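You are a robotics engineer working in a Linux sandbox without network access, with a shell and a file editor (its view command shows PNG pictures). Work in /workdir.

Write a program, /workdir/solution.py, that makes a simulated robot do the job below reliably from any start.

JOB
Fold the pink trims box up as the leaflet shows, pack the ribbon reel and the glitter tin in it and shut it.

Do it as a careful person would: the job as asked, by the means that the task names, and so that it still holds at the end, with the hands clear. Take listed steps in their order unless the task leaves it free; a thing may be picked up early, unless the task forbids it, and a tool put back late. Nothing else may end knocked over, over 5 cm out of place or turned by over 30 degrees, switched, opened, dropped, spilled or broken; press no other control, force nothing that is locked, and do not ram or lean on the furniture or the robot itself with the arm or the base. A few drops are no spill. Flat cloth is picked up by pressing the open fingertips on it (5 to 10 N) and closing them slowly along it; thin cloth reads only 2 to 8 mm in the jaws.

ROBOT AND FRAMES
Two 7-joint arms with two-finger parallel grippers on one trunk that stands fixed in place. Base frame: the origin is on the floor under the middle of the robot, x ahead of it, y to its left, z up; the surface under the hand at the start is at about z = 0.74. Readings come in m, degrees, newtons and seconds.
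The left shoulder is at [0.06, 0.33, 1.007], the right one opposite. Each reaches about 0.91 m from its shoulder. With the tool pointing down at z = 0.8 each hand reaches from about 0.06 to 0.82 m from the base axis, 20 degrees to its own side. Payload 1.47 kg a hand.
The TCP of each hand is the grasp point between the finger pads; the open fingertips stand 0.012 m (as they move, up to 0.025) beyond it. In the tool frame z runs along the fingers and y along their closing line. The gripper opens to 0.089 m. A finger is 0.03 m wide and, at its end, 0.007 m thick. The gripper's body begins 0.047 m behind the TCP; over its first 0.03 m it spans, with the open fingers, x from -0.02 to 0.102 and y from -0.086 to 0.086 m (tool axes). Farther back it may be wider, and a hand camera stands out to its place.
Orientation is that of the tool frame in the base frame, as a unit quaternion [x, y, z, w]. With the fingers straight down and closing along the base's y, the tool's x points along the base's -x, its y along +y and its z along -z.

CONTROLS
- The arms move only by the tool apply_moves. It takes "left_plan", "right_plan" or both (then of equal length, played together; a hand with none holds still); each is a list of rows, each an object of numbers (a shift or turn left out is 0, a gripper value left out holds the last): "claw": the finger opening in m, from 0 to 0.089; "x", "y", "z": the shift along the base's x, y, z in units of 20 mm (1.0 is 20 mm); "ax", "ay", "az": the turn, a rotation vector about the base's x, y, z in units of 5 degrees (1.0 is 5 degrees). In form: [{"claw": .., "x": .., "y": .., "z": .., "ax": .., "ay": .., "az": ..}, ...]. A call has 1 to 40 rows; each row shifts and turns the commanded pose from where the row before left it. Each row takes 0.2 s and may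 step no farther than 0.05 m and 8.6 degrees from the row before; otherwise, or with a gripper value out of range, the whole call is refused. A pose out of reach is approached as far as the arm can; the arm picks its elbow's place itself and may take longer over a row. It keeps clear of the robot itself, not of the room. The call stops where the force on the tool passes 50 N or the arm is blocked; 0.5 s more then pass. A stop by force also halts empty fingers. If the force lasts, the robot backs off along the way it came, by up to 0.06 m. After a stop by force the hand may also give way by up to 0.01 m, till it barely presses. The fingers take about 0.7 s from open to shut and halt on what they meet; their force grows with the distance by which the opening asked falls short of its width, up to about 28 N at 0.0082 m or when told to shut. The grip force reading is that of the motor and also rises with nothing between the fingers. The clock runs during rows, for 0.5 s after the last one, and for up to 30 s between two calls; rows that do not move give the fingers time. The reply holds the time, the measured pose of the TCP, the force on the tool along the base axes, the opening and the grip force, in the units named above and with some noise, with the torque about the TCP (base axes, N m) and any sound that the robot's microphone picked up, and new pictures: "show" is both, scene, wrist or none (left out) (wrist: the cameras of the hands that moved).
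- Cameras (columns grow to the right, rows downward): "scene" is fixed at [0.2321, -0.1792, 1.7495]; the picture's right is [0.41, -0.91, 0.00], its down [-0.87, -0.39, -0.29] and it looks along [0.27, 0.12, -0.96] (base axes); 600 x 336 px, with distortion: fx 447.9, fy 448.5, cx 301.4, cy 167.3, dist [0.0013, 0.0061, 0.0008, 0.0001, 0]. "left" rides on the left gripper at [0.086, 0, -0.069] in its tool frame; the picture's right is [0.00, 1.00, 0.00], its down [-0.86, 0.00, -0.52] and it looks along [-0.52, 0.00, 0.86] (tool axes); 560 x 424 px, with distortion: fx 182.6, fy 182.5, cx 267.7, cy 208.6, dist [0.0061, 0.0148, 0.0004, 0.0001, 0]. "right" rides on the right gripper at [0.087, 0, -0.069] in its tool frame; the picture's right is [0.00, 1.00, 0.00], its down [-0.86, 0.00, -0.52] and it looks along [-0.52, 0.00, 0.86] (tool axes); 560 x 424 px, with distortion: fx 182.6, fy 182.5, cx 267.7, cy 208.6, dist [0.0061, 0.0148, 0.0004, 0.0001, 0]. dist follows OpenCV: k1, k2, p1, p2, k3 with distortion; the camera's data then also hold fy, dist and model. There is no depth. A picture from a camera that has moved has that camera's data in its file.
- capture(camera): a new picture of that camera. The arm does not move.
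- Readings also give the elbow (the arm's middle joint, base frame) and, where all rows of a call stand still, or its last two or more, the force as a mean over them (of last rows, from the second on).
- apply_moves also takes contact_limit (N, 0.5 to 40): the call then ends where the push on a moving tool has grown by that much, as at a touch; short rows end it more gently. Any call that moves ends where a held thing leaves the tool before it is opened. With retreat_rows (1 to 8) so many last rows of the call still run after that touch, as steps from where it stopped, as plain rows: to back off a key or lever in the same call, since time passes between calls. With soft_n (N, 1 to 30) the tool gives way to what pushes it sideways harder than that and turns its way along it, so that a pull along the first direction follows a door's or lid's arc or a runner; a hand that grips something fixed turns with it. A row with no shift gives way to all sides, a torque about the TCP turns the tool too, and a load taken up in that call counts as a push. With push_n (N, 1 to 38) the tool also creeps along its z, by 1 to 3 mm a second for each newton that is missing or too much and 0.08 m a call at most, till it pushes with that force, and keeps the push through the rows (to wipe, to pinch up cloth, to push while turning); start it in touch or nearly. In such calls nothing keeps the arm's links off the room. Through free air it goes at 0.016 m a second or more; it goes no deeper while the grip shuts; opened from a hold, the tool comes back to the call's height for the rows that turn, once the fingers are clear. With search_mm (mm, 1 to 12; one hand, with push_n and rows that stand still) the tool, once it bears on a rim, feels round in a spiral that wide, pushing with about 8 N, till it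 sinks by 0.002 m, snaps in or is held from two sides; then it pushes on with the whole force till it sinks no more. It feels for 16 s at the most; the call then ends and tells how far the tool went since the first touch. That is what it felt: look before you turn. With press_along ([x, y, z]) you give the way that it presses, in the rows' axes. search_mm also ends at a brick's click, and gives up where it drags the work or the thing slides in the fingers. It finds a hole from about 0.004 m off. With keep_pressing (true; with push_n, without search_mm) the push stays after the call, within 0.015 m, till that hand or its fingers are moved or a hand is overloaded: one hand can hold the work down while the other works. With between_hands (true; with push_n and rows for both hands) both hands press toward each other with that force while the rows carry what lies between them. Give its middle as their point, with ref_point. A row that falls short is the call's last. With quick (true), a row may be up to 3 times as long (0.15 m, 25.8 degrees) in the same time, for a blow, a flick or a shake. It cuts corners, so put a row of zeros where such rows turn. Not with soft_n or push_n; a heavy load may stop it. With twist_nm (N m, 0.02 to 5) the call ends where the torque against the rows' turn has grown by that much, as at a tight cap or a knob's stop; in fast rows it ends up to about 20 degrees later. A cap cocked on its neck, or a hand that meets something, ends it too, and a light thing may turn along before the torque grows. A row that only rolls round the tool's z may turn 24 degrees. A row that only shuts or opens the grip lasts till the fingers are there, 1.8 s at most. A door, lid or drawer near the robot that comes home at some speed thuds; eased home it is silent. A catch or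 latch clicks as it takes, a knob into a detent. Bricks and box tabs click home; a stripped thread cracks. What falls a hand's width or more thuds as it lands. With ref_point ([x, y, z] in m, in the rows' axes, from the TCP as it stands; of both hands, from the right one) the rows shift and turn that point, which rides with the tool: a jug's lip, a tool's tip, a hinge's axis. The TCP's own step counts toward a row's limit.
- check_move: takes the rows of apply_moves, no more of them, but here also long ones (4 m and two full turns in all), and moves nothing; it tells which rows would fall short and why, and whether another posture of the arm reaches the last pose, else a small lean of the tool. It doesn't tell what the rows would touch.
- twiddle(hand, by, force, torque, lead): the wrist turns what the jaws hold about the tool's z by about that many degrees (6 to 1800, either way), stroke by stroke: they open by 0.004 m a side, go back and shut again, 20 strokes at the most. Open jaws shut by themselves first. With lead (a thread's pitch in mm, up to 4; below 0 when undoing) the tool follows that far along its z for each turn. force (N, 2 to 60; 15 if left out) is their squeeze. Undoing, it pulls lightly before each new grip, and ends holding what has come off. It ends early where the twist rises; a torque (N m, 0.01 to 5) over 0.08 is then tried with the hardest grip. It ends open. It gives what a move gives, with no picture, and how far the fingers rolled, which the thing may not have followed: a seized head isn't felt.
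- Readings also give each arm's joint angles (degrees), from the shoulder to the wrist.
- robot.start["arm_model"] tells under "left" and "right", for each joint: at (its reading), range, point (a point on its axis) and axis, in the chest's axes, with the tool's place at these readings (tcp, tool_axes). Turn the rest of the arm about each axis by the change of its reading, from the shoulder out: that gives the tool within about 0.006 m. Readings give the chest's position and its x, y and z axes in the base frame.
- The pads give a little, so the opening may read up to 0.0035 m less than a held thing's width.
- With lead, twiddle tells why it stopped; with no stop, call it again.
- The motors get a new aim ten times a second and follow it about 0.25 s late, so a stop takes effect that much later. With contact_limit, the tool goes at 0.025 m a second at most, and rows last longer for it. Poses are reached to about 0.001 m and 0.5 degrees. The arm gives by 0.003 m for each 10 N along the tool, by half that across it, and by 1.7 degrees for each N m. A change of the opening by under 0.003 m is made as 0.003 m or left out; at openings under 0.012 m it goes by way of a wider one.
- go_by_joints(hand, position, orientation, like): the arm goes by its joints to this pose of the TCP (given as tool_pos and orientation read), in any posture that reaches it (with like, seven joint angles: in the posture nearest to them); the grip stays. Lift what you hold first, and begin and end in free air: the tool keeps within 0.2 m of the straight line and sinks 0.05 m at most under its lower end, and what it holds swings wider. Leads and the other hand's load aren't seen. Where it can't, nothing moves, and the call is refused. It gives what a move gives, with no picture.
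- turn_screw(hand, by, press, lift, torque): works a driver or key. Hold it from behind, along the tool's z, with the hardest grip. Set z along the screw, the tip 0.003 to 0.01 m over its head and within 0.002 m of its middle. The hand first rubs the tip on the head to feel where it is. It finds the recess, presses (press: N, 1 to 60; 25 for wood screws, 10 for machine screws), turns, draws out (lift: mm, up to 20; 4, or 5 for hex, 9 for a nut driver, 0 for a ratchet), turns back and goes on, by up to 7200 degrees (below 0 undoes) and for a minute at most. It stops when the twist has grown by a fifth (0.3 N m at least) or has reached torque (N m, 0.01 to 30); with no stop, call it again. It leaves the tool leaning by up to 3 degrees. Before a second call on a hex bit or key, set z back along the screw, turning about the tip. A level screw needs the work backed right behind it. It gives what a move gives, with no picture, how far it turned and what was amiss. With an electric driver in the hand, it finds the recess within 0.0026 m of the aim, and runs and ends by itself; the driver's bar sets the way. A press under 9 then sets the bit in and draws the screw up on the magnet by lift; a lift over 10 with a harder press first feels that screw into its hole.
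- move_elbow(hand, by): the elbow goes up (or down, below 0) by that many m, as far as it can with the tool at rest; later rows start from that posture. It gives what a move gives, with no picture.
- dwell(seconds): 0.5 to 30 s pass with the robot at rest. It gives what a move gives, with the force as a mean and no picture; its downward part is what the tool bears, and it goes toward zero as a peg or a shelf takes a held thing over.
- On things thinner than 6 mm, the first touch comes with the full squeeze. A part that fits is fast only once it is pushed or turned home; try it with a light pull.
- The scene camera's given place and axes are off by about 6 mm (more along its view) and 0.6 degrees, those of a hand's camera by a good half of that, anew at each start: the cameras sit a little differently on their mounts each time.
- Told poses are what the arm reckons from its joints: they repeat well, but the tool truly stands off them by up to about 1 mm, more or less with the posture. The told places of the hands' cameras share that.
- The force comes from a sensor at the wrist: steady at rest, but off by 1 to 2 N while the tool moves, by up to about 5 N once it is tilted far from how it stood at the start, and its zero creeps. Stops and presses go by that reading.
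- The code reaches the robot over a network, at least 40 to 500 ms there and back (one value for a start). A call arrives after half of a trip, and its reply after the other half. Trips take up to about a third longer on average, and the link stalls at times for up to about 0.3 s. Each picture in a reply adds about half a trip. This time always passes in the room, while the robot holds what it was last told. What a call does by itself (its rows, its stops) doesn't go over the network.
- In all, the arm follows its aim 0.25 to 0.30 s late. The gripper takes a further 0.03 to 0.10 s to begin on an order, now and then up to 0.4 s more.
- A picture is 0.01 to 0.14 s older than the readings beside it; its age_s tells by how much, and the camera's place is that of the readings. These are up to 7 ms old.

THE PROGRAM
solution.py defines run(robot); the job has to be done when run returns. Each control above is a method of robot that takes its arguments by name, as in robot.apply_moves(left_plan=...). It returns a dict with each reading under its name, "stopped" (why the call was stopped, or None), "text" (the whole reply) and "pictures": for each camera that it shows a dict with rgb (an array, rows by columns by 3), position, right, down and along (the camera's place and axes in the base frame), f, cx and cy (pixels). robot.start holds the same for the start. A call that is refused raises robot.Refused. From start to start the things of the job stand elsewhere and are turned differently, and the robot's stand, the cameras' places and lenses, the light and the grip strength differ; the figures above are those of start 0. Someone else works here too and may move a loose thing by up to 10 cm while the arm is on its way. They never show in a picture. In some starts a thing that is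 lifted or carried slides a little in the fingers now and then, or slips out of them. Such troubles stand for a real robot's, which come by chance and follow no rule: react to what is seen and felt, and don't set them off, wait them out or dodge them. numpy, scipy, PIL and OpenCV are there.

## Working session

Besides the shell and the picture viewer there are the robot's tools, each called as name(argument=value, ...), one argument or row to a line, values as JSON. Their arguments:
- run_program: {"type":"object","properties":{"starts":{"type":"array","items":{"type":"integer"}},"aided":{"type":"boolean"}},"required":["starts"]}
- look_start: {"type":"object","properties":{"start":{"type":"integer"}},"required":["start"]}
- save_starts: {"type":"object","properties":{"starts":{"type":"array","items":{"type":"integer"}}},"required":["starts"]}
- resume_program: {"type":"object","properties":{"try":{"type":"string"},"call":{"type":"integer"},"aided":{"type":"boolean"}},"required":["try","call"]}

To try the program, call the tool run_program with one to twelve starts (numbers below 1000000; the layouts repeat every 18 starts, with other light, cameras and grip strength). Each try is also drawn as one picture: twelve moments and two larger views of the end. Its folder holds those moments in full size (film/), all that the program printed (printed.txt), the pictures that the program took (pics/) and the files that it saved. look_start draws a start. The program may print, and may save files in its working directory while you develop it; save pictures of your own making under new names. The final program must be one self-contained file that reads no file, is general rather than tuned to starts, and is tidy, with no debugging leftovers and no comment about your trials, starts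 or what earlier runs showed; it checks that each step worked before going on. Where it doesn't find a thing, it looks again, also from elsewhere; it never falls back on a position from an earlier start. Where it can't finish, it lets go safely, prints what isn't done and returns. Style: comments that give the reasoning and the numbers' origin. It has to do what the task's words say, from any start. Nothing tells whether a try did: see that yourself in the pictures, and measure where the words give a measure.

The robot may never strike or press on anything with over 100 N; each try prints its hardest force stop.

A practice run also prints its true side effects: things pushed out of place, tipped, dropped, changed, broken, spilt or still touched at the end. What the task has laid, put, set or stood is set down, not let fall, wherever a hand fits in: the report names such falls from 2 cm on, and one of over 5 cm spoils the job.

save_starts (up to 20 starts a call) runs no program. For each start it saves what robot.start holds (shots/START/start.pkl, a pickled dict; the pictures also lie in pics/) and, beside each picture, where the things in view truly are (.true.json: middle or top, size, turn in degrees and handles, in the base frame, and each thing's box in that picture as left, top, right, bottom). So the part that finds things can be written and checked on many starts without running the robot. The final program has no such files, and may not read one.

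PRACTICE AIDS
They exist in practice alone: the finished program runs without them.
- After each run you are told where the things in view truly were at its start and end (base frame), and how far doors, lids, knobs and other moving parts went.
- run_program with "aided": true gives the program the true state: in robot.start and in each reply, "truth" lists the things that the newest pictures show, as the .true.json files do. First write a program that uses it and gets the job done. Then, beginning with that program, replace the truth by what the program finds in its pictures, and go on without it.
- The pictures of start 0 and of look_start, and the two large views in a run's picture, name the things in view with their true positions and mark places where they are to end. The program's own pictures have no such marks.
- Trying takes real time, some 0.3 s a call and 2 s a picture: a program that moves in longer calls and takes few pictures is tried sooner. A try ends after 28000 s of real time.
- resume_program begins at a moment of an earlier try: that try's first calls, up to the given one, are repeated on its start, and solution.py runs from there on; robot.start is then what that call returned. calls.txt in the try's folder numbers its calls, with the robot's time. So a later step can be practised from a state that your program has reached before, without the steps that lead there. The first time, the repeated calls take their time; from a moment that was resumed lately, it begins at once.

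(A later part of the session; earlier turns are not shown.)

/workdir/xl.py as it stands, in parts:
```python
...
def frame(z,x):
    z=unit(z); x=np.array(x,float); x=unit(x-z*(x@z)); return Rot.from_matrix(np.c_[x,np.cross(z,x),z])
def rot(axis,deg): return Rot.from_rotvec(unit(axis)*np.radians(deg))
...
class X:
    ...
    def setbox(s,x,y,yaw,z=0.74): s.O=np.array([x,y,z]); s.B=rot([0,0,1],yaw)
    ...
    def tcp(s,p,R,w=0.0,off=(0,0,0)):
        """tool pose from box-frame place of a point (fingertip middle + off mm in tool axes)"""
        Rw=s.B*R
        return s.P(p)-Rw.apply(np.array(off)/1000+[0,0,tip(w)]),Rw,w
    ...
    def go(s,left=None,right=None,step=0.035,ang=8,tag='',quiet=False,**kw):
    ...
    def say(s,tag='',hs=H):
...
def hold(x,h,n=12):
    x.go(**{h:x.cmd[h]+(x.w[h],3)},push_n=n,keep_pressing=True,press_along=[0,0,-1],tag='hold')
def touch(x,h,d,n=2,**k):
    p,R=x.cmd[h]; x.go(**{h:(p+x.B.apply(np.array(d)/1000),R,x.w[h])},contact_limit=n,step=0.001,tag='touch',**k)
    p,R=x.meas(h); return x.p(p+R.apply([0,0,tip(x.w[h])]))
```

run_program(
  starts=[0],
)

```text
start 0: the program ran to its end; ended at 94 s after 46 calls; force stops 0; side effects: none; picture: runs/007_start0/film.png
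truly, at the start (base frame, m): pink trims box middle [0.537, -0.191, 0.741], turned 168.0 degrees; ribbon reel middle [0.443, 0.145, 0.755], turned -130.0 degrees; pink trims box inside top [0.536, -0.193, 0.743], turned 168.0 degrees; glitter tin middle [0.512, 0.087, 0.754], turned -130.0 degrees; pink trims box left lid wing middle [0.6, -0.404, 0.741], turned to 0.0 degrees (shut 90.0, open 0.0); pink trims box lid middle [0.496, -0.378, 0.741], turned to 0.0 degrees (shut 90.0, open 0.0); pink trims box back wall middle [0.516, -0.287, 0.741], turned to -0.0 degrees (shut 90.0, open 0.0); pink trims box left back ear middle [0.631, -0.312, 0.741], turned to 0.0 degrees (shut 90.0, open 0.0); pink trims box lid flap middle [0.477, -0.465, 0.741], turned to 0.0 degrees (shut 90.0, open 0.0); pink trims box right lid wing middle [0.391, -0.359, 0.741], turned to 0.0 degrees (shut 90.0, open 0.0); pink trims box left side middle [0.652, -0.217, 0.741], turned to -0.0 degrees (shut 90.0, open 0.0); ribbon board middle [0.477, 0.116, 0.743], turned -130.0 degrees; pink trims box right back ear middle [0.4, -0.262, 0.741], turned to 0.0 degrees (shut 90.0, open 0.0); pink trims box right side middle [0.421, -0.166, 0.741], turned to -0.0 degrees (shut 90.0, open 0.0); trims box leaflet middle [0.807, -0.179, 0.873], turned -92.0 degrees; pink trims box right front ear middle [0.442, -0.071, 0.741], turned to -0.0 degrees (shut 90.0, open 0.0)
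truly, at the end (base frame, m): pink trims box middle [0.537, -0.191, 0.741], turned 168.0 degrees; ribbon reel middle [0.443, 0.145, 0.755], turned -130.0 degrees; pink trims box inside top [0.536, -0.193, 0.743], turned 168.0 degrees; glitter tin middle [0.512, 0.087, 0.754], turned -130.0 degrees; pink trims box lid flap middle [0.477, -0.465, 0.741], turned to 0.0 degrees (shut 90.0, open 0.0); pink trims box right lid wing middle [0.391, -0.359, 0.741], turned to 0.0 degrees (shut 90.0, open 0.0); pink trims box lid middle [0.496, -0.378, 0.741], turned to 0.0 degrees (shut 90.0, open 0.0); pink trims box left lid wing middle [0.6, -0.404, 0.741], turned to 0.0 degrees (shut 90.0, open 0.0); ribbon board middle [0.477, 0.116, 0.743], turned -130.0 degrees; pink trims box back wall middle [0.516, -0.287, 0.741], turned to -0.0 degrees (shut 90.0, open 0.0); pink trims box right back ear middle [0.4, -0.262, 0.741], turned to 0.0 degrees (shut 90.0, open 0.0); pink trims box left back ear middle [0.631, -0.312, 0.741], turned to 0.0 degrees (shut 90.0, open 0.0); pink trims box inner wall middle [0.57, -0.038, 0.741], turned to -0.0 degrees (shut 90.0, open 0.0); pink trims box right front ear middle [0.442, -0.071, 0.741], turned to -0.0 degrees (shut 90.0, open 0.0); pink trims box wall top middle [0.564, -0.066, 0.741], turned to -0.0 degrees (shut 90.0, open 0.0); pink trims box front wall middle [0.557, -0.095, 0.741], turned to -0.0 degrees (shut 90.0, open 0.0)
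truly, parts that move: pink trims box left lid wing turns from 90 (shut) to 0 (open) degrees: 0 at the start, 0 to 0 on the way, 0 at the end; pink trims box lid turns from 90 (shut) to 0 (open) degrees: 0 at the start, 0 to 0 on the way, 0 at the end; pink trims box back wall turns from 90 (shut) to 0 (open) degrees: -0 at the start, -0 to -0 on the way, -0 at the end; pink trims box left back ear turns from 90 (shut) to 0 (open) degrees: 0 at the start, 0 to 0 on the way, 0 at the end; pink trims box lid flap turns from 90 (shut) to 0 (open) degrees: 0 at the start, 0 to 0 on the way, 0 at the end; pink trims box right lid wing turns from 90 (shut) to 0 (open) degrees: 0 at the start, 0 to 0 on the way, 0 at the end; pink trims box left side turns from 90 (shut) to 0 (open) degrees: -0 at the start, -0 to -0 on the way, -0 at the end; pink trims box right back ear turns from 90 (shut) to 0 (open) degrees: 0 at the start, 0 to 0 on the way, 0 at the end
#1  jgo [  11.    8.   -0.  133.   87.   70. -139.] e0.0 got [  10.    8.    0.  133.   87.   70. -139.] | r tip[470.  -30.7 203.2] e[ 0.   0.7 -0.2] 0.3 F[-0.6 -0.9  0.2] w88.9
#3  jgo [  15.   -1.   -0.  132.   65.   55. -118.] e0.0 got [  22.   -1.   -6.  133.   65.   55. -118.] | l tip[469.9  60.  199.5] e[-0.1  0.  -0.5] 0.2 F[-0.5 -0.3 -0.1] w88.9
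       
#5  jgo [  20.    0.   -0.  131.   67.   52. -116.] e0.0 got [  24.    0.   -4.  131.   67.   52. -116.] | l tip[470.2  29.7 199.7] e[ 0.2 -0.3 -0.3] 0.2 F[-0.2  0.6 -0.2] w88.9
       
#7  | r tip[469.9 -20.6 200. ] e[-0.1 -0.6  0.1] 0.2 F[ 0.  -0.9  0.1] w0.0
       
#9  jgo [  22.  -12.   -4.  124.   -1.   68. -161.] e0.0 got [  21.  -12.   -3.  124.   -1.   68. -161.] | l tip[449.8 199.7 250.4] e[-0.2 -0.3  0.5] 0.1 F[ 0.3 -0.2 -0.2] w88.9
#10  jgo [-34.  -2.  -0. 138.  -0.  44. -34.] e0.0 got [-31.  -3.  -3. 138.   0.  44. -34.] | r tip[ 400.  -560.1  100. ] e[-0.1 -0.1  0. ] 0.3 F[-0.2  0.1 -0.2] w0.0
y 0 [ 400.4 -560.2    0.2] [0.2, 0.0, 0.2]
y 10 [ 399.5 -559.6    3. ] [-0.3, 0.2, 0.3]
y 20 [ 400.2 -560.1    5.4] [0.0, -0.3, -0.1]
y 30 [ 400.4 -560.2    7.7] [0.2, 0.2, 0.1]
y 45 [ 399.7 -559.6   10.9] [-0.3, 0.4, -0.1]
y -20 [ 400.5 -560.8    5.3] [-0.2, -0.1, 0.8]
x 5 [ 399.7 -559.4    0.7] [0.1, 0.2, 0.5]
x 10 [ 399.9 -560.3    1.1] [-0.4, 0.3, 0.5]
x 20 [ 400.1 -560.     1.7] [0.2, 0.0, 0.4]
x 30 [ 400.3 -559.6    2.6] [-0.3, -0.4, 0.5]
x 45 [ 399.6 -560.1    4. ] [-0.2, -0.5, 0.6]
x 55 [ 400.  -560.1    6.2] [-0.5, -0.6, 0.3]
```

```bash
cd /workdir; ls runs/007_start0/pics/*png; python3 -c "
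from PIL import Image
import glob
fs=sorted(glob.glob('runs/007_start0/pics/*left.png'))[-2:]
W=Image.new('RGB',(1800,900))
for k,f in enumerate(fs): W.paste(Image.open(f).crop((120,0,420,300)).resize((900,900),Image.BICUBIC),(900*k,0))
W.save('tmp/m.png')"
```

```text
runs/007_start0/pics/000_left.png
runs/007_start0/pics/000_right.png
runs/007_start0/pics/000_scene.png
runs/007_start0/pics/005_left.png
runs/007_start0/pics/007_left.png
runs/007_start0/pics/009_left.png
```

View /workdir/tmp/m.png

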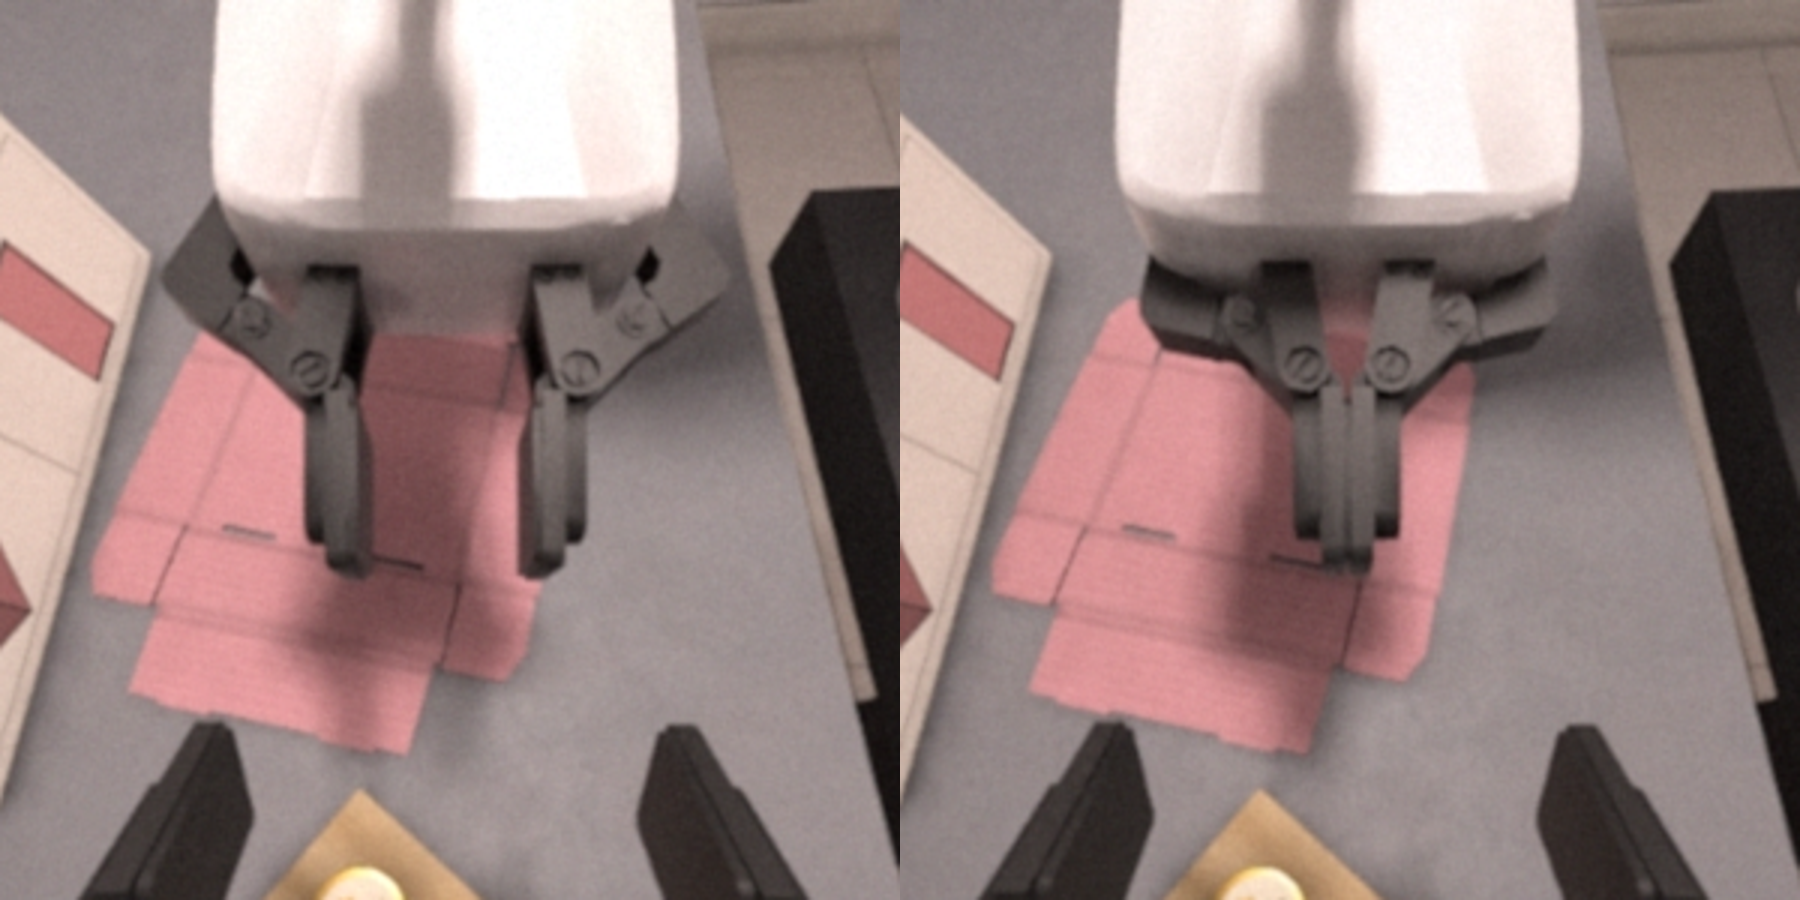

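```bash
cd /workdir; cat > solution.py <<'EOF'
import sys,os; sys.path.insert(0,'/workdir')
from xl import *
def run(robot):
    x=X(robot); x.setbox(0.537,-0.191,167.6); x.w={'left':0,'right':0}
    RR=frame([0,0,-1],[0,1,0])
    x.go(right=x.tcp([170,40,20],RR))
    RR=frame([0,0,-1],[1,0,0])
    x.go(right=x.tcp([170,40,20],RR))
    x.go(right=x.tcp([165,40,1.0],RR))
    t=touch(x,'right',[-12,0,0],3)
    u0=t[0]-53.5
    def arc(a,d=1.5): a=np.radians(a); return x.tcp([u0+(53.5-d)*np.cos(a)+1.5*np.sin(a),40,1.0+53.5*np.sin(a)],RR)+(2,)
    x.go(right=arc(0))
    for a in (3,6,10,20,30,40,50):
        x.go(right=arc(a),show='wrist' if a in (10,30,50) else None)
    x.say()
    x.go(right=x.tcp([170,40,45],RR),show='wrist')
EOF
```

```text
(no output)
```

resume_program(
  try="005_start0",
  call=7,
  aided=true,
)

```text
start 0: the program ran to its end; ended at 38 s after 13 calls; force stops 0; side effects: trims box is still touched; picture: runs/008_start0/film.png
truly, at the start (base frame, m): pink trims box middle [0.537, -0.191, 0.741], turned 168.0 degrees; ribbon reel middle [0.443, 0.145, 0.755], turned -130.0 degrees; pink trims box inside top [0.536, -0.193, 0.743], turned 168.0 degrees; glitter tin middle [0.512, 0.087, 0.754], turned -130.0 degrees; pink trims box left lid wing middle [0.6, -0.404, 0.741], turned to 0.0 degrees (shut 90.0, open 0.0); pink trims box lid middle [0.496, -0.378, 0.741], turned to 0.0 degrees (shut 90.0, open 0.0); pink trims box back wall middle [0.516, -0.287, 0.741], turned to -0.0 degrees (shut 90.0, open 0.0); pink trims box left back ear middle [0.631, -0.312, 0.741], turned to 0.0 degrees (shut 90.0, open 0.0); pink trims box lid flap middle [0.477, -0.465, 0.741], turned to 0.0 degrees (shut 90.0, open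 0.0); pink trims box right lid wing middle [0.391, -0.359, 0.741], turned to 0.0 degrees (shut 90.0, open 0.0); pink trims box left side middle [0.652, -0.217, 0.741], turned to -0.0 degrees (shut 90.0, open 0.0); ribbon board middle [0.477, 0.116, 0.743], turned -130.0 degrees; pink trims box right back ear middle [0.4, -0.262, 0.741], turned to 0.0 degrees (shut 90.0, open 0.0); pink trims box right side middle [0.421, -0.166, 0.741], turned to -0.0 degrees (shut 90.0, open 0.0); trims box leaflet middle [0.807, -0.179, 0.873], turned -92.0 degrees; pink trims box right front ear middle [0.442, -0.071, 0.741], turned to -0.0 degrees (shut 90.0, open 0.0)
truly, at the end (base frame, m): pink trims box middle [0.539, -0.193, 0.741], turned 168.0 degrees; ribbon reel middle [0.443, 0.145, 0.755], turned -130.0 degrees; pink trims box inside top [0.538, -0.195, 0.743], turned 168.0 degrees; glitter tin middle [0.512, 0.087, 0.754], turned -130.0 degrees; pink trims box front wall middle [0.559, -0.097, 0.741], turned to 0.0 degrees (shut 90.0, open 0.0); pink trims box wall top middle [0.566, -0.068, 0.742], turned to -0.0 degrees (shut 90.0, open 0.0); pink trims box right side middle [0.423, -0.168, 0.742], turned to 1.2 degrees (shut 90.0, open 0.0); pink trims box left front ear middle [0.675, -0.123, 0.741], turned to 0.0 degrees (shut 90.0, open 0.0); pink trims box left side middle [0.654, -0.218, 0.741], turned to 0.0 degrees (shut 90.0, open 0.0); pink trims box right back ear middle [0.403, -0.264, 0.742], turned to 0.0 degrees (shut 90.0, open 0.0); pink trims box inner wall middle [0.572, -0.039, 0.742], turned to -0.0 degrees (shut 90.0, open 0.0); pink trims box back wall middle [0.518, -0.289, 0.741], turned to 0.0 degrees (shut 90.0, open 0.0); pink trims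 box right front ear middle [0.444, -0.073, 0.742], turned to 0.0 degrees (shut 90.0, open 0.0); pink trims box left back ear middle [0.634, -0.313, 0.741], turned to 0.0 degrees (shut 90.0, open 0.0); pink trims box right lid wing middle [0.393, -0.361, 0.742], turned to 0.0 degrees (shut 90.0, open 0.0); trims box leaflet middle [0.807, -0.179, 0.873], turned -92.0 degrees
truly, parts that move: pink trims box left lid wing turns from 90 (shut) to 0 (open) degrees: 0 at the start, 0 to 0 on the way, 0 at the end; pink trims box lid turns from 90 (shut) to 0 (open) degrees: 0 at the start, 0 to 0 on the way, -0 at the end; pink trims box back wall turns from 90 (shut) to 0 (open) degrees: -0 at the start, -0 to -0 on the way, 0 at the end; pink trims box left back ear turns from 90 (shut) to 0 (open) degrees: 0 at the start, 0 to 0 on the way, 0 at the end; pink trims box lid flap turns from 90 (shut) to 0 (open) degrees: 0 at the start, 0 to 0 on the way, 0 at the end; pink trims box right lid wing turns from 90 (shut) to 0 (open) degrees: 0 at the start, 0 to 0 on the way, 0 at the end; pink trims box left side turns from 90 (shut) to 0 (open) degrees: -0 at the start, -0 to -0 on the way, 0 at the end; pink trims box right back ear turns from 90 (shut) to 0 (open) degrees: 0 at the start, 0 to 0 on the way, 0 at the end
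#1  | r tip[169.9  40.1  19.5] e[-0.   0.  -0.5] 0.3 F[-0.  -0.3 -0.3] w0.0
#2  | r tip[169.5  39.9  19.9] e[-0.4 -0.1 -0.1] 0.5 F[ 0.1 -0.1  0.2] w0.0
#3  | r tip[164.6  39.5   1.5] e[-0.3 -0.5  0.5] 0.4 F[-0.1 -0.1  0.7] w0.0
#4 touch | r tip[157.7  40.    1.6] e[4.8 0.  0.6] 0.4 F[ 0.2  0.1 -0.1] w0.0 :: stopped in row 10 (right hand): TOUCH
#5  | r tip[157.4  39.9   0.4] e[ 1.  -0.2 -0.6] 0.6 F[3.6 0.2 0.9] w0.0
#6  | r tip[157.1  39.7   3. ] e[ 0.7 -0.4 -0.8] 0.6 F[ 2.5  0.6 -0.4] w0.0
#7  | r tip[155.6  39.4   5.8] e[-0.6 -0.7 -0.8] 0.4 F[-0.2 -0.   0.1] w0.0
#8  | r tip[155.3  39.5   9.7] e[-0.5 -0.7 -0.5] 0.5 F[-0.3 -0.2  0.4] w0.0
      BW=0 FW=0 IW=-0 LBE=0 LFE=0 LS=0 lid=-0 RBE=0 RFE=0 RLW=0 RS=1 WT=-0 ([0.539, -0.193, 0.741], 168.0, 0)
#9  | r tip[153.5  39.5  18.2] e[-0.1 -0.6 -1.1] 0.4 F[-0.4 -0.5 -0.2] w0.0
#10  | r tip[150.   39.6  27.2] e[-0.1 -0.5 -0.5] 0.4 F[-0.2 -0.4 -0.1] w0.0
      BW=0 FW=0 IW=-0 LBE=0 LFE=0 LS=0 lid=-0 RBE=0 RFE=0 RLW=0 RS=1 WT=-0 ([0.539, -0.193, 0.741], 168.0, 0)
#11  | r tip[144.6  39.6  34.9] e[-0.5 -0.6 -0.4] 0.4 F[ 0.1 -0.1  0.1] w0.0
#12  | r tip[139.   40.2  41.5] e[ 0.2  0.1 -0.4] 0.4 F[-0.2  0.1 -0.3] w0.0
      BW=0 FW=0 IW=-0 LBE=0 LFE=0 LS=0 lid=-0 RBE=0 RFE=0 RLW=0 RS=1 WT=-0 ([0.539, -0.193, 0.741], 168.0, 0)
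#12  | l tip[-33.  -38.8   4. ] e[-1.1  0.4  0. ] 0.3 F[ 0.9 -1.  12. ] w0.0 | r tip[139.   40.2  41.5] e[ 0.2  0.1 -0.4] 0.4 F[-0.2  0.1 -0.3] w0.0
      BW=0 FW=0 IW=-0 LBE=0 LFE=0 LS=0 lid=-0 RBE=0 RFE=0 RLW=0 RS=1 WT=-0 ([0.539, -0.193, 0.741], 168.0, 0)
#13  | r tip[169.6  39.8  44.6] e[-0.5 -0.3 -0.4] 0.3 F[ 0.  -0.2  0.1] w0.0
      BW=0 FW=0 IW=-0 LBE=0 LFE=0 LS=0 RBE=0 RFE=0 RLW=0 RS=1 WT=-0 ([0.539, -0.193, 0.741], 168.0, 0)
```

```bash
cd /workdir; cat > solution.py <<'EOF'
import sys,os; sys.path.insert(0,'/workdir')
from xl import *
def run(robot):
    x=X(robot); x.setbox(0.537,-0.191,167.6); x.w={'left':0,'right':0}
    RR=frame([0,0,-1],[1,0,0])
    hold(x,'left',20)
    x.go(right=x.tcp([165,40,0.5],RR))
    t=touch(x,'right',[-12,0,0],3)
    u0=t[0]-53.5
    def arc(a,d=4.5): a=np.radians(a); return x.tcp([u0+(53.5-d)*np.cos(a)+1.5*np.sin(a),40,0.5+53.5*np.sin(a)],RR)+(2,)
    x.go(right=arc(0))
    for a in (2,4,6,10,20,30,40,50):
        x.go(right=arc(a),show='wrist' if a in (4,10,30,50) else None)
    x.say()
    x.go(right=x.tcp([170,40,45],RR),show='wrist')
EOF
```

```text
(no output)
```

resume_program(
  try="008_start0",
  call=9,
  aided=true,
)

```text
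start 0: the program ran to its end; ended at 40 s after 13 calls; force stops 0; side effects: trims box is still touched; picture: runs/009_start0/film.png
truly, at the start (base frame, m): pink trims box middle [0.537, -0.191, 0.741], turned 168.0 degrees; ribbon reel middle [0.443, 0.145, 0.755], turned -130.0 degrees; pink trims box inside top [0.536, -0.193, 0.743], turned 168.0 degrees; glitter tin middle [0.512, 0.087, 0.754], turned -130.0 degrees; pink trims box left lid wing middle [0.6, -0.404, 0.741], turned to 0.0 degrees (shut 90.0, open 0.0); pink trims box lid middle [0.496, -0.378, 0.741], turned to 0.0 degrees (shut 90.0, open 0.0); pink trims box back wall middle [0.516, -0.287, 0.741], turned to -0.0 degrees (shut 90.0, open 0.0); pink trims box left back ear middle [0.631, -0.312, 0.741], turned to 0.0 degrees (shut 90.0, open 0.0); pink trims box lid flap middle [0.477, -0.465, 0.741], turned to 0.0 degrees (shut 90.0, open 0.0); pink trims box right lid wing middle [0.391, -0.359, 0.741], turned to 0.0 degrees (shut 90.0, open 0.0); pink trims box left side middle [0.652, -0.217, 0.741], turned to -0.0 degrees (shut 90.0, open 0.0); ribbon board middle [0.477, 0.116, 0.743], turned -130.0 degrees; pink trims box right back ear middle [0.4, -0.262, 0.741], turned to 0.0 degrees (shut 90.0, open 0.0); pink trims box right side middle [0.421, -0.166, 0.741], turned to -0.0 degrees (shut 90.0, open 0.0); trims box leaflet middle [0.807, -0.179, 0.873], turned -92.0 degrees; pink trims box right front ear middle [0.442, -0.071, 0.741], turned to -0.0 degrees (shut 90.0, open 0.0)
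truly, at the end (base frame, m): pink trims box middle [0.539, -0.194, 0.741], turned 167.0 degrees; ribbon reel middle [0.443, 0.145, 0.755], turned -130.0 degrees; pink trims box inside top [0.538, -0.195, 0.743], turned 167.0 degrees; glitter tin middle [0.512, 0.087, 0.754], turned -130.0 degrees; pink trims box front wall middle [0.56, -0.098, 0.741], turned to 0.0 degrees (shut 90.0, open 0.0); pink trims box wall top middle [0.567, -0.069, 0.742], turned to -0.0 degrees (shut 90.0, open 0.0); pink trims box right side middle [0.423, -0.168, 0.741], turned to 0.0 degrees (shut 90.0, open 0.0); pink trims box left front ear middle [0.675, -0.124, 0.742], turned to 0.0 degrees (shut 90.0, open 0.0); pink trims box left side middle [0.654, -0.219, 0.741], turned to 0.0 degrees (shut 90.0, open 0.0); pink trims box right back ear middle [0.402, -0.263, 0.742], turned to 0.0 degrees (shut 90.0, open 0.0); pink trims box inner wall middle [0.573, -0.04, 0.742], turned to -0.0 degrees (shut 90.0, open 0.0); pink trims box back wall middle [0.517, -0.29, 0.741], turned to 0.0 degrees (shut 90.0, open 0.0); pink trims box right front ear middle [0.445, -0.073, 0.742], turned to 0.0 degrees (shut 90.0, open 0.0); pink trims box left back ear middle [0.633, -0.315, 0.742], turned to 0.0 degrees (shut 90.0, open 0.0); pink trims box right lid wing middle [0.392, -0.36, 0.742], turned to 0.0 degrees (shut 90.0, open 0.0); trims box leaflet middle [0.807, -0.179, 0.873], turned -92.0 degrees
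truly, parts that move: pink trims box left lid wing turns from 90 (shut) to 0 (open) degrees: 0 at the start, 0 to 0 on the way, 0 at the end; pink trims box lid turns from 90 (shut) to 0 (open) degrees: 0 at the start, 0 to 0 on the way, -0 at the end; pink trims box back wall turns from 90 (shut) to 0 (open) degrees: -0 at the start, -0 to -0 on the way, 0 at the end; pink trims box left back ear turns from 90 (shut) to 0 (open) degrees: 0 at the start, 0 to 0 on the way, 0 at the end; pink trims box lid flap turns from 90 (shut) to 0 (open) degrees: 0 at the start, 0 to 0 on the way, 0 at the end; pink trims box right lid wing turns from 90 (shut) to 0 (open) degrees: 0 at the start, 0 to 0 on the way, 0 at the end; pink trims box left side turns from 90 (shut) to 0 (open) degrees: -0 at the start, -0 to -0 on the way, 0 at the end; pink trims box right back ear turns from 90 (shut) to 0 (open) degrees: 0 at the start, 0 to 0 on the way, 0 at the end
#1 hold | l tip[-32.8 -38.8   3.4] e[-0.7  0.3 -0.6] 0.3 F[ 7.4 -4.8 20.2] w0.0
#2  | r tip[165.2  39.5   0.9] e[ 0.1 -0.6  0.4] 0.4 F[ 0.  -0.1  0.5] w0.0
#3 touch | r tip[163.3  39.7   0.7] e[10.2 -0.3  0.2] 0.3 F[-0.   0.2 -0.1] w0.0 :: stopped in row 5 (right hand): TOUCH
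#4  | r tip[158.9  40.    0.4] e[ 0.2 -0.  -0.1] 0.3 F[ 0.1 -0.1  0.2] w0.0
#5  | r tip[158.7  40.1   2.1] e[-0.   0.1 -0.2] 0.2 F[-0.   0.1  0. ] w0.0
#6  | r tip[158.3  39.4   4.1] e[-0.3 -0.6 -0.1] 0.3 F[ 0.1 -0.1  0.2] w0.0
      BW=0 FW=0 IW=-0 LBE=0 LFE=0 LS=0 lid=-0 RBE=0 RFE=0 RLW=0 RS=0 WT=-0 ([0.539, -0.194, 0.741], 167.0, 0)
#7  | r tip[159.   39.7   6.1] e[ 0.4 -0.3  0. ] 0.3 F[-0.5 -0.   0. ] w0.0
#8  | r tip[158.   39.1   9.6] e[-0.2 -0.8 -0.1] 0.3 F[-0.3 -0.4  0. ] w0.0
      BW=0 FW=0 IW=-0 LBE=0 LFE=0 LS=0 lid=-0 RBE=0 RFE=0 RLW=0 RS=0 WT=-0 ([0.539, -0.194, 0.741], 167.0, 0)
#9  | r tip[156.1  39.7  18.8] e[-0.1 -0.3  0. ] 0.3 F[ 0.1 -0.1  0.2] w0.0
#10  | r tip[153.   39.6  26.8] e[ 0.1 -0.4 -0.4] 0.3 F[0.2 0.  0.3] w0.0
      BW=0 FW=0 IW=-0 LBE=0 LFE=0 LS=0 lid=-0 RBE=0 RFE=0 RLW=0 RS=0 WT=-0 ([0.539, -0.194, 0.741], 167.0, 0)
#11  | r tip[147.9  40.   34.9] e[-0.3  0.   0.1] 0.3 F[-0.2 -0.   0.4] w0.0
#12  | r tip[142.9  39.5  41.4] e[ 0.5 -0.5 -0. ] 0.3 F[ 0.1  0.1 -0.1] w0.0
      BW=0 FW=0 IW=-0 LBE=0 LFE=0 LS=0 lid=-0 RBE=0 RFE=0 RLW=0 RS=0 WT=-0 ([0.539, -0.194, 0.741], 167.0, 0)
#12  | l tip[-33.9 -37.7   3.6] e[-1.   1.   0.1] 0.2 F[ 4.9 -3.2 19.3] w0.0 | r tip[142.9  39.5  41.4] e[ 0.5 -0.5 -0. ] 0.3 F[ 0.1  0.1 -0.1] w0.0
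      BW=0 FW=0 IW=-0 LBE=0 LFE=0 LS=0 lid=-0 RBE=0 RFE=0 RLW=0 RS=0 WT=-0 ([0.539, -0.194, 0.741], 167.0, 0)
#13  | r tip[169.7  40.   45. ] e[-0.1  0.   0. ] 0.4 F[0.2 0.1 0. ] w0.0
      BW=0 FW=0 IW=-0 LBE=0 LFE=0 LS=0 RBE=0 RFE=0 RLW=0 RS=0 WT=-0 ([0.539, -0.194, 0.741], 167.0, 0)
```

```bash
cd /workdir; cat > solution.py <<'EOF'
import sys,os; sys.path.insert(0,'/workdir')
from xl import *
def run(robot):
    x=X(robot); x.setbox(0.537,-0.191,167.6); x.w={'left':0,'right':0}
    RR=frame([0,0,-1],[1,0,0])
    hold(x,'left',20)
    x.go(right=x.tcp([165,40,0.3],RR))
    u0=157.5-53.5
    def arc(a,d=4.5): a=np.radians(a); return x.tcp([u0+(53.5-d)*np.cos(a)+1.5*np.sin(a),40,0.3+53.5*np.sin(a)],RR)+(2,)
    x.go(right=arc(0))
    for a in (2,4,6,10,20,30,40,50):
        x.go(right=arc(a),show='wrist' if a in (4,10,30,50) else None)
    x.say()
    x.go(right=x.tcp([170,40,45],RR),show='wrist')
EOF
```

```text
(no output)
```

resume_program(
  try="008_start0",
  call=9,
  aided=true,
)

```text
start 0: the program ran to its end; ended at 38 s after 12 calls; force stops 0; side effects: trims box is still touched; picture: runs/010_start0/film.png
truly, at the start (base frame, m): pink trims box middle [0.537, -0.191, 0.741], turned 168.0 degrees; ribbon reel middle [0.443, 0.145, 0.755], turned -130.0 degrees; pink trims box inside top [0.536, -0.193, 0.743], turned 168.0 degrees; glitter tin middle [0.512, 0.087, 0.754], turned -130.0 degrees; pink trims box left lid wing middle [0.6, -0.404, 0.741], turned to 0.0 degrees (shut 90.0, open 0.0); pink trims box lid middle [0.496, -0.378, 0.741], turned to 0.0 degrees (shut 90.0, open 0.0); pink trims box back wall middle [0.516, -0.287, 0.741], turned to -0.0 degrees (shut 90.0, open 0.0); pink trims box left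 back ear middle [0.631, -0.312, 0.741], turned to 0.0 degrees (shut 90.0, open 0.0); pink trims box lid flap middle [0.477, -0.465, 0.741], turned to 0.0 degrees (shut 90.0, open 0.0); pink trims box right lid wing middle [0.391, -0.359, 0.741], turned to 0.0 degrees (shut 90.0, open 0.0); pink trims box left side middle [0.652, -0.217, 0.741], turned to -0.0 degrees (shut 90.0, open 0.0); ribbon board middle [0.477, 0.116, 0.743], turned -130.0 degrees; pink trims box right back ear middle [0.4, -0.262, 0.741], turned to 0.0 degrees (shut 90.0, open 0.0); pink trims box right side middle [0.421, -0.166, 0.741], turned to -0.0 degrees (shut 90.0, open 0.0); trims box leaflet middle [0.807, -0.179, 0.873], turned -92.0 degrees; pink trims box right front ear middle [0.442, -0.071, 0.741], turned to -0.0 degrees (shut 90.0, open 0.0)
truly, at the end (base frame, m): pink trims box middle [0.54, -0.194, 0.741], turned 168.0 degrees; ribbon reel middle [0.443, 0.145, 0.755], turned -130.0 degrees; pink trims box inside top [0.54, -0.196, 0.743], turned 168.0 degrees; glitter tin middle [0.512, 0.087, 0.754], turned -130.0 degrees; pink trims box front wall middle [0.561, -0.098, 0.742], turned to 0.0 degrees (shut 90.0, open 0.0); pink trims box wall top middle [0.567, -0.069, 0.742], turned to -0.0 degrees (shut 90.0, open 0.0); pink trims box right side middle [0.425, -0.169, 0.742], turned to 1.2 degrees (shut 90.0, open 0.0); pink trims box left front ear middle [0.676, -0.124, 0.742], turned to 0.0 degrees (shut 90.0, open 0.0); pink trims box left side middle [0.655, -0.219, 0.742], turned to 0.1 degrees (shut 90.0, open 0.0); pink trims box right back ear middle [0.404, -0.265, 0.742], turned to 0.0 degrees (shut 90.0, open 0.0); pink trims box inner wall middle [0.574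, -0.04, 0.742], turned to -0.0 degrees (shut 90.0, open 0.0); pink trims box back wall middle [0.519, -0.29, 0.741], turned to 0.0 degrees (shut 90.0, open 0.0); pink trims box right front ear middle [0.445, -0.074, 0.742], turned to 0.0 degrees (shut 90.0, open 0.0); pink trims box left back ear middle [0.635, -0.315, 0.742], turned to 0.0 degrees (shut 90.0, open 0.0); pink trims box right lid wing middle [0.394, -0.362, 0.742], turned to 0.0 degrees (shut 90.0, open 0.0); trims box leaflet middle [0.807, -0.179, 0.873], turned -92.0 degrees
truly, parts that move: pink trims box left lid wing turns from 90 (shut) to 0 (open) degrees: 0 at the start, 0 to 0 on the way, 0 at the end; pink trims box lid turns from 90 (shut) to 0 (open) degrees: 0 at the start, 0 to 0 on the way, -0 at the end; pink trims box back wall turns from 90 (shut) to 0 (open) degrees: -0 at the start, -0 to -0 on the way, 0 at the end; pink trims box left back ear turns from 90 (shut) to 0 (open) degrees: 0 at the start, 0 to 0 on the way, 0 at the end; pink trims box lid flap turns from 90 (shut) to 0 (open) degrees: 0 at the start, 0 to 0 on the way, 0 at the end; pink trims box right lid wing turns from 90 (shut) to 0 (open) degrees: 0 at the start, 0 to 0 on the way, 0 at the end; pink trims box left side turns from 90 (shut) to 0 (open) degrees: -0 at the start, -0 to 0.1 on the way, 0.1 at the end; pink trims box right back ear turns from 90 (shut) to 0 (open) degrees: 0 at the start, 0 to 0 on the way, 0 at the end
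#1 hold | l tip[-32.5 -38.9   3.6] e[-0.5  0.2 -0.4] 0.3 F[ 6.7 -4.3 18.3] w0.0
#2  | r tip[165.4  39.4   0.6] e[ 0.3 -0.7  0.3] 0.4 F[0. 0. 0.] w0.0
#3  | r tip[155.9  40.1   0.4] e[ 2.7 -0.   0.1] 0.7 F[6.1 0.9 2.7] w0.0
#4  | r tip[155.5  40.5   1.7] e[ 2.2  0.3 -0.4] 0.7 F[ 3.7  0.6 -0.8] w0.0
#5  | r tip[155.3  40.8   3. ] e[ 2.1  0.7 -1. ] 0.7 F[ 3.8  0.7 -0.9] w0.0
      BW=0 FW=0 IW=-0 LBE=0 LFE=0 LS=0 lid=-0 RBE=0 RFE=0 RLW=0 RS=3 WT=-0 ([0.54, -0.194, 0.741], 168.0, 0)
#6  | r tip[155.1  40.1   5.1] e[ 1.9 -0.  -0.8] 0.7 F[ 4.1 -0.  -0.1] w0.0
#7  | r tip[153.1  39.7   9.2] e[ 0.5 -0.4 -0.3] 0.4 F[-0.1 -0.  -0.1] w0.0
      BW=0 FW=0 IW=-0 LBE=0 LFE=0 LS=0 lid=-0 RBE=0 RFE=0 RLW=0 RS=1 WT=-0 ([0.54, -0.194, 0.741], 168.0, 0)
#8  | r tip[151.2  39.7  18.8] e[ 0.6 -0.4  0.2] 0.4 F[-0.4 -0.1 -0.5] w0.0
#9  | r tip[147.2  39.1  27.7] e[-0.  -1.   0.7] 0.4 F[-0.2 -0.  -0.4] w0.0
      BW=0 FW=0 IW=-0 LBE=0 LFE=0 LS=0 lid=-0 RBE=0 RFE=0 RLW=0 RS=1 WT=-0 ([0.54, -0.194, 0.741], 168.0, 0)
#10  | r tip[143.1  39.7  34.8] e[ 0.5 -0.4  0.2] 0.4 F[ 0.  -0.2 -0.1] w0.0
#11  | r tip[136.9  39.3  41.6] e[ 0.1 -0.8  0.4] 0.5 F[0.1 0.1 0.2] w0.0
      BW=0 FW=0 IW=-0 LBE=0 LFE=0 LS=0 lid=-0 RBE=0 RFE=0 RLW=0 RS=1 WT=-0 ([0.54, -0.194, 0.741], 168.0, 0)
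#11  | l tip[-34.9 -38.    3.7] e[-2.2  0.7  0. ] 0.4 F[ 2.6 -1.9 19.2] w0.0 | r tip[136.9  39.3  41.6] e[ 0.1 -0.8  0.4] 0.5 F[0.1 0.1 0.2] w0.0
      BW=0 FW=0 IW=-0 LBE=0 LFE=0 LS=0 lid=-0 RBE=0 RFE=0 RLW=0 RS=1 WT=-0 ([0.54, -0.194, 0.741], 168.0, 0)
#12  | r tip[170.6  40.2  45.2] e[0.6 0.1 0.2] 0.3 F[-0.   0.2 -0.3] w0.0
      BW=0 FW=0 IW=-0 LBE=0 LFE=0 LS=0 RBE=0 RFE=0 RLW=0 RS=1 WT=-0 ([0.54, -0.194, 0.741], 168.0, 0)
```

```bash
cd /workdir; cat > solution.py <<'EOF'
import sys,os; sys.path.insert(0,'/workdir')
from xl import *
def run(robot):
    x=X(robot); x.setbox(0.537,-0.191,167.6); x.w={'left':0,'right':0}
    RR=frame([0,0,-1],[1,0,0])
    hold(x,'left',20)
    x.go(right=x.tcp([165,40,0.3],RR))
    u0=157.5-53.5
    def arc(a,d=5): a=np.radians(a); return x.tcp([u0+(53.5-d)*np.cos(a)+1.5*np.sin(a),40,0.0+(53.5-d+3)*np.sin(a)],RR)+(1,)
    x.go(right=[arc(0)[:3]+(3,)]+[arc(a) for a in (0,10,20,30,40)],show='wrist')
    x.go(right=x.tcp([175,40,30],RR),show='wrist')
    x.go(right=x.tcp([175,40,3],RR),show='wrist')
EOF
```

```text
(no output)
```

resume_program(
  try="008_start0",
  call=9,
  aided=true,
)

```text
start 0: the program ran to its end; ended at 30 s after 5 calls; force stops 0; side effects: trims box is still touched; picture: runs/011_start0/film.png
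truly, at the start (base frame, m): pink trims box middle [0.537, -0.191, 0.741], turned 168.0 degrees; ribbon reel middle [0.443, 0.145, 0.755], turned -130.0 degrees; pink trims box inside top [0.536, -0.193, 0.743], turned 168.0 degrees; glitter tin middle [0.512, 0.087, 0.754], turned -130.0 degrees; pink trims box left lid wing middle [0.6, -0.404, 0.741], turned to 0.0 degrees (shut 90.0, open 0.0); pink trims box lid middle [0.496, -0.378, 0.741], turned to 0.0 degrees (shut 90.0, open 0.0); pink trims box back wall middle [0.516, -0.287, 0.741], turned to -0.0 degrees (shut 90.0, open 0.0); pink trims box left back ear middle [0.631, -0.312, 0.741], turned to 0.0 degrees (shut 90.0, open 0.0); pink trims box lid flap middle [0.477, -0.465, 0.741], turned to 0.0 degrees (shut 90.0, open 0.0); pink trims box right lid wing middle [0.391, -0.359, 0.741], turned to 0.0 degrees (shut 90.0, open 0.0); pink trims box left side middle [0.652, -0.217, 0.741], turned to -0.0 degrees (shut 90.0, open 0.0); ribbon board middle [0.477, 0.116, 0.743], turned -130.0 degrees; pink trims box right back ear middle [0.4, -0.262, 0.741], turned to 0.0 degrees (shut 90.0, open 0.0); pink trims box right side middle [0.421, -0.166, 0.741], turned to -0.0 degrees (shut 90.0, open 0.0); trims box leaflet middle [0.807, -0.179, 0.873], turned -92.0 degrees; pink trims box right front ear middle [0.442, -0.071, 0.741], turned to -0.0 degrees (shut 90.0, open 0.0)
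truly, at the end (base frame, m): pink trims box middle [0.541, -0.195, 0.741], turned 168.0 degrees; ribbon reel middle [0.443, 0.145, 0.755], turned -130.0 degrees; pink trims box inside top [0.54, -0.196, 0.743], turned 168.0 degrees; glitter tin middle [0.512, 0.087, 0.754], turned -130.0 degrees; pink trims box front wall middle [0.561, -0.099, 0.741], turned to 0.0 degrees (shut 90.0, open 0.0); pink trims box right side middle [0.425, -0.17, 0.742], turned to 0.9 degrees (shut 90.0, open 0.0); pink trims box wall top middle [0.567, -0.069, 0.742], turned to -0.0 degrees (shut 90.0, open 0.0); pink trims box right back ear middle [0.405, -0.265, 0.742], turned to 0.0 degrees (shut 90.0, open 0.0); pink trims box left front ear middle [0.676, -0.124, 0.742], turned to 0.0 degrees (shut 90.0, open 0.0); pink trims box left side middle [0.656, -0.219, 0.741], turned to 0.0 degrees (shut 90.0, open 0.0); pink trims box inner wall middle [0.574, -0.041, 0.742], turned to -0.0 degrees (shut 90.0, open 0.0); pink trims box right front ear middle [0.446, -0.075, 0.742], turned to 0.0 degrees (shut 90.0, open 0.0); pink trims box back wall middle [0.52, -0.291, 0.741], turned to 0.0 degrees (shut 90.0, open 0.0); pink trims box left back ear middle [0.636, -0.315, 0.742], turned to 0.0 degrees (shut 90.0, open 0.0); pink trims box right lid wing middle [0.395, -0.362, 0.742], turned to 0.0 degrees (shut 90.0, open 0.0); trims box leaflet middle [0.807, -0.179, 0.873], turned -92.0 degrees
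truly, parts that move: pink trims box left lid wing turns from 90 (shut) to 0 (open) degrees: 0 at the start, 0 to 0 on the way, 0 at the end; pink trims box lid turns from 90 (shut) to 0 (open) degrees: 0 at the start, 0 to 0 on the way, -0 at the end; pink trims box back wall turns from 90 (shut) to 0 (open) degrees: -0 at the start, -0 to -0 on the way, 0 at the end; pink trims box left back ear turns from 90 (shut) to 0 (open) degrees: 0 at the start, 0 to 0 on the way, 0 at the end; pink trims box lid flap turns from 90 (shut) to 0 (open) degrees: 0 at the start, 0 to 0 on the way, 0 at the end; pink trims box right lid wing turns from 90 (shut) to 0 (open) degrees: 0 at the start, 0 to 0 on the way, 0 at the end; pink trims box left side turns from 90 (shut) to 0 (open) degrees: -0 at the start, -0 to -0 on the way, 0 at the end; pink trims box right back ear turns from 90 (shut) to 0 (open) degrees: 0 at the start, 0 to 0 on the way, 0 at the end
#1 hold | l tip[-32.8 -38.8   3.4] e[-0.7  0.3 -0.6] 0.3 F[ 7.4 -4.8 20.2] w0.0
#2  | r tip[165.2  39.5   0.9] e[ 0.1 -0.6  0.6] 0.4 F[ 0.  -0.1  0.5] w0.0
#3  | r tip[142.3  39.5  33.4] e[ 0.1 -0.5  0.3] 0.4 F[ 0.3 -0.3  0. ] w0.0
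      BW=0 FW=0 IW=-0 LBE=0 LFE=0 LS=0 lid=-0 RBE=0 RFE=0 RLW=0 RS=1 WT=-0 ([0.541, -0.195, 0.741], 168.0, 0)
#4  | r tip[174.8  39.9  29.9] e[-0.2 -0.2 -0.1] 0.3 F[-0.1 -0.1 -0.5] w0.0
      BW=0 FW=0 IW=-0 LBE=0 LFE=0 LS=0 RBE=0 RFE=0 RLW=0 RS=1 WT=-0 ([0.541, -0.195, 0.741], 168.0, 0)
#5  | r tip[175.6  39.8   3.1] e[ 0.5 -0.3  0.1] 0.5 F[ 0.2 -0.1 -0.1] w0.0
      BW=0 FW=0 IW=-0 LBE=0 LFE=0 LS=0 RBE=0 RFE=0 RLW=0 RS=1 WT=-0 ([0.541, -0.195, 0.741], 168.0, 0)
```

```bash
cd /workdir; cat > solution.py <<'EOF'
import sys,os; sys.path.insert(0,'/workdir')
from xl import *
def run(robot):
    x=X(robot); x.setbox(0.537,-0.191,167.6); x.w={'left':0,'right':0}
    R0=frame([0,0,-1],[0,1,0])   # tool y = +u
    w=0.04
    def T(u,z,a): return x.tcp([u,40,z],rot([0,1,0],a)*R0,w,(0,20,0))
    x.go(right=T(155,20,10))
    hold(x,'left',20)
    x.go(right=T(150,5,10))
    t=touch(x,'right',[0,0,-8])
    x.go(right=T(148,1.2,10))
    x.go(right=T(143,1.2,10))
    u0=142.5-53.5
    def arc(a,d=5): r=np.radians(a); return T(u0+(53.5-d)*np.cos(r)+1.5*np.sin(r),1.0+(53.5)*np.sin(r),10)+(2,)
    for a in (0,2,4,6,10,15,20,30,40):
        x.go(right=arc(a),show='wrist' if a in (4,10,20,40) else None)
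    x.go(right=T(165,35,10),show='wrist')
EOF
```

```text
(no output)
```

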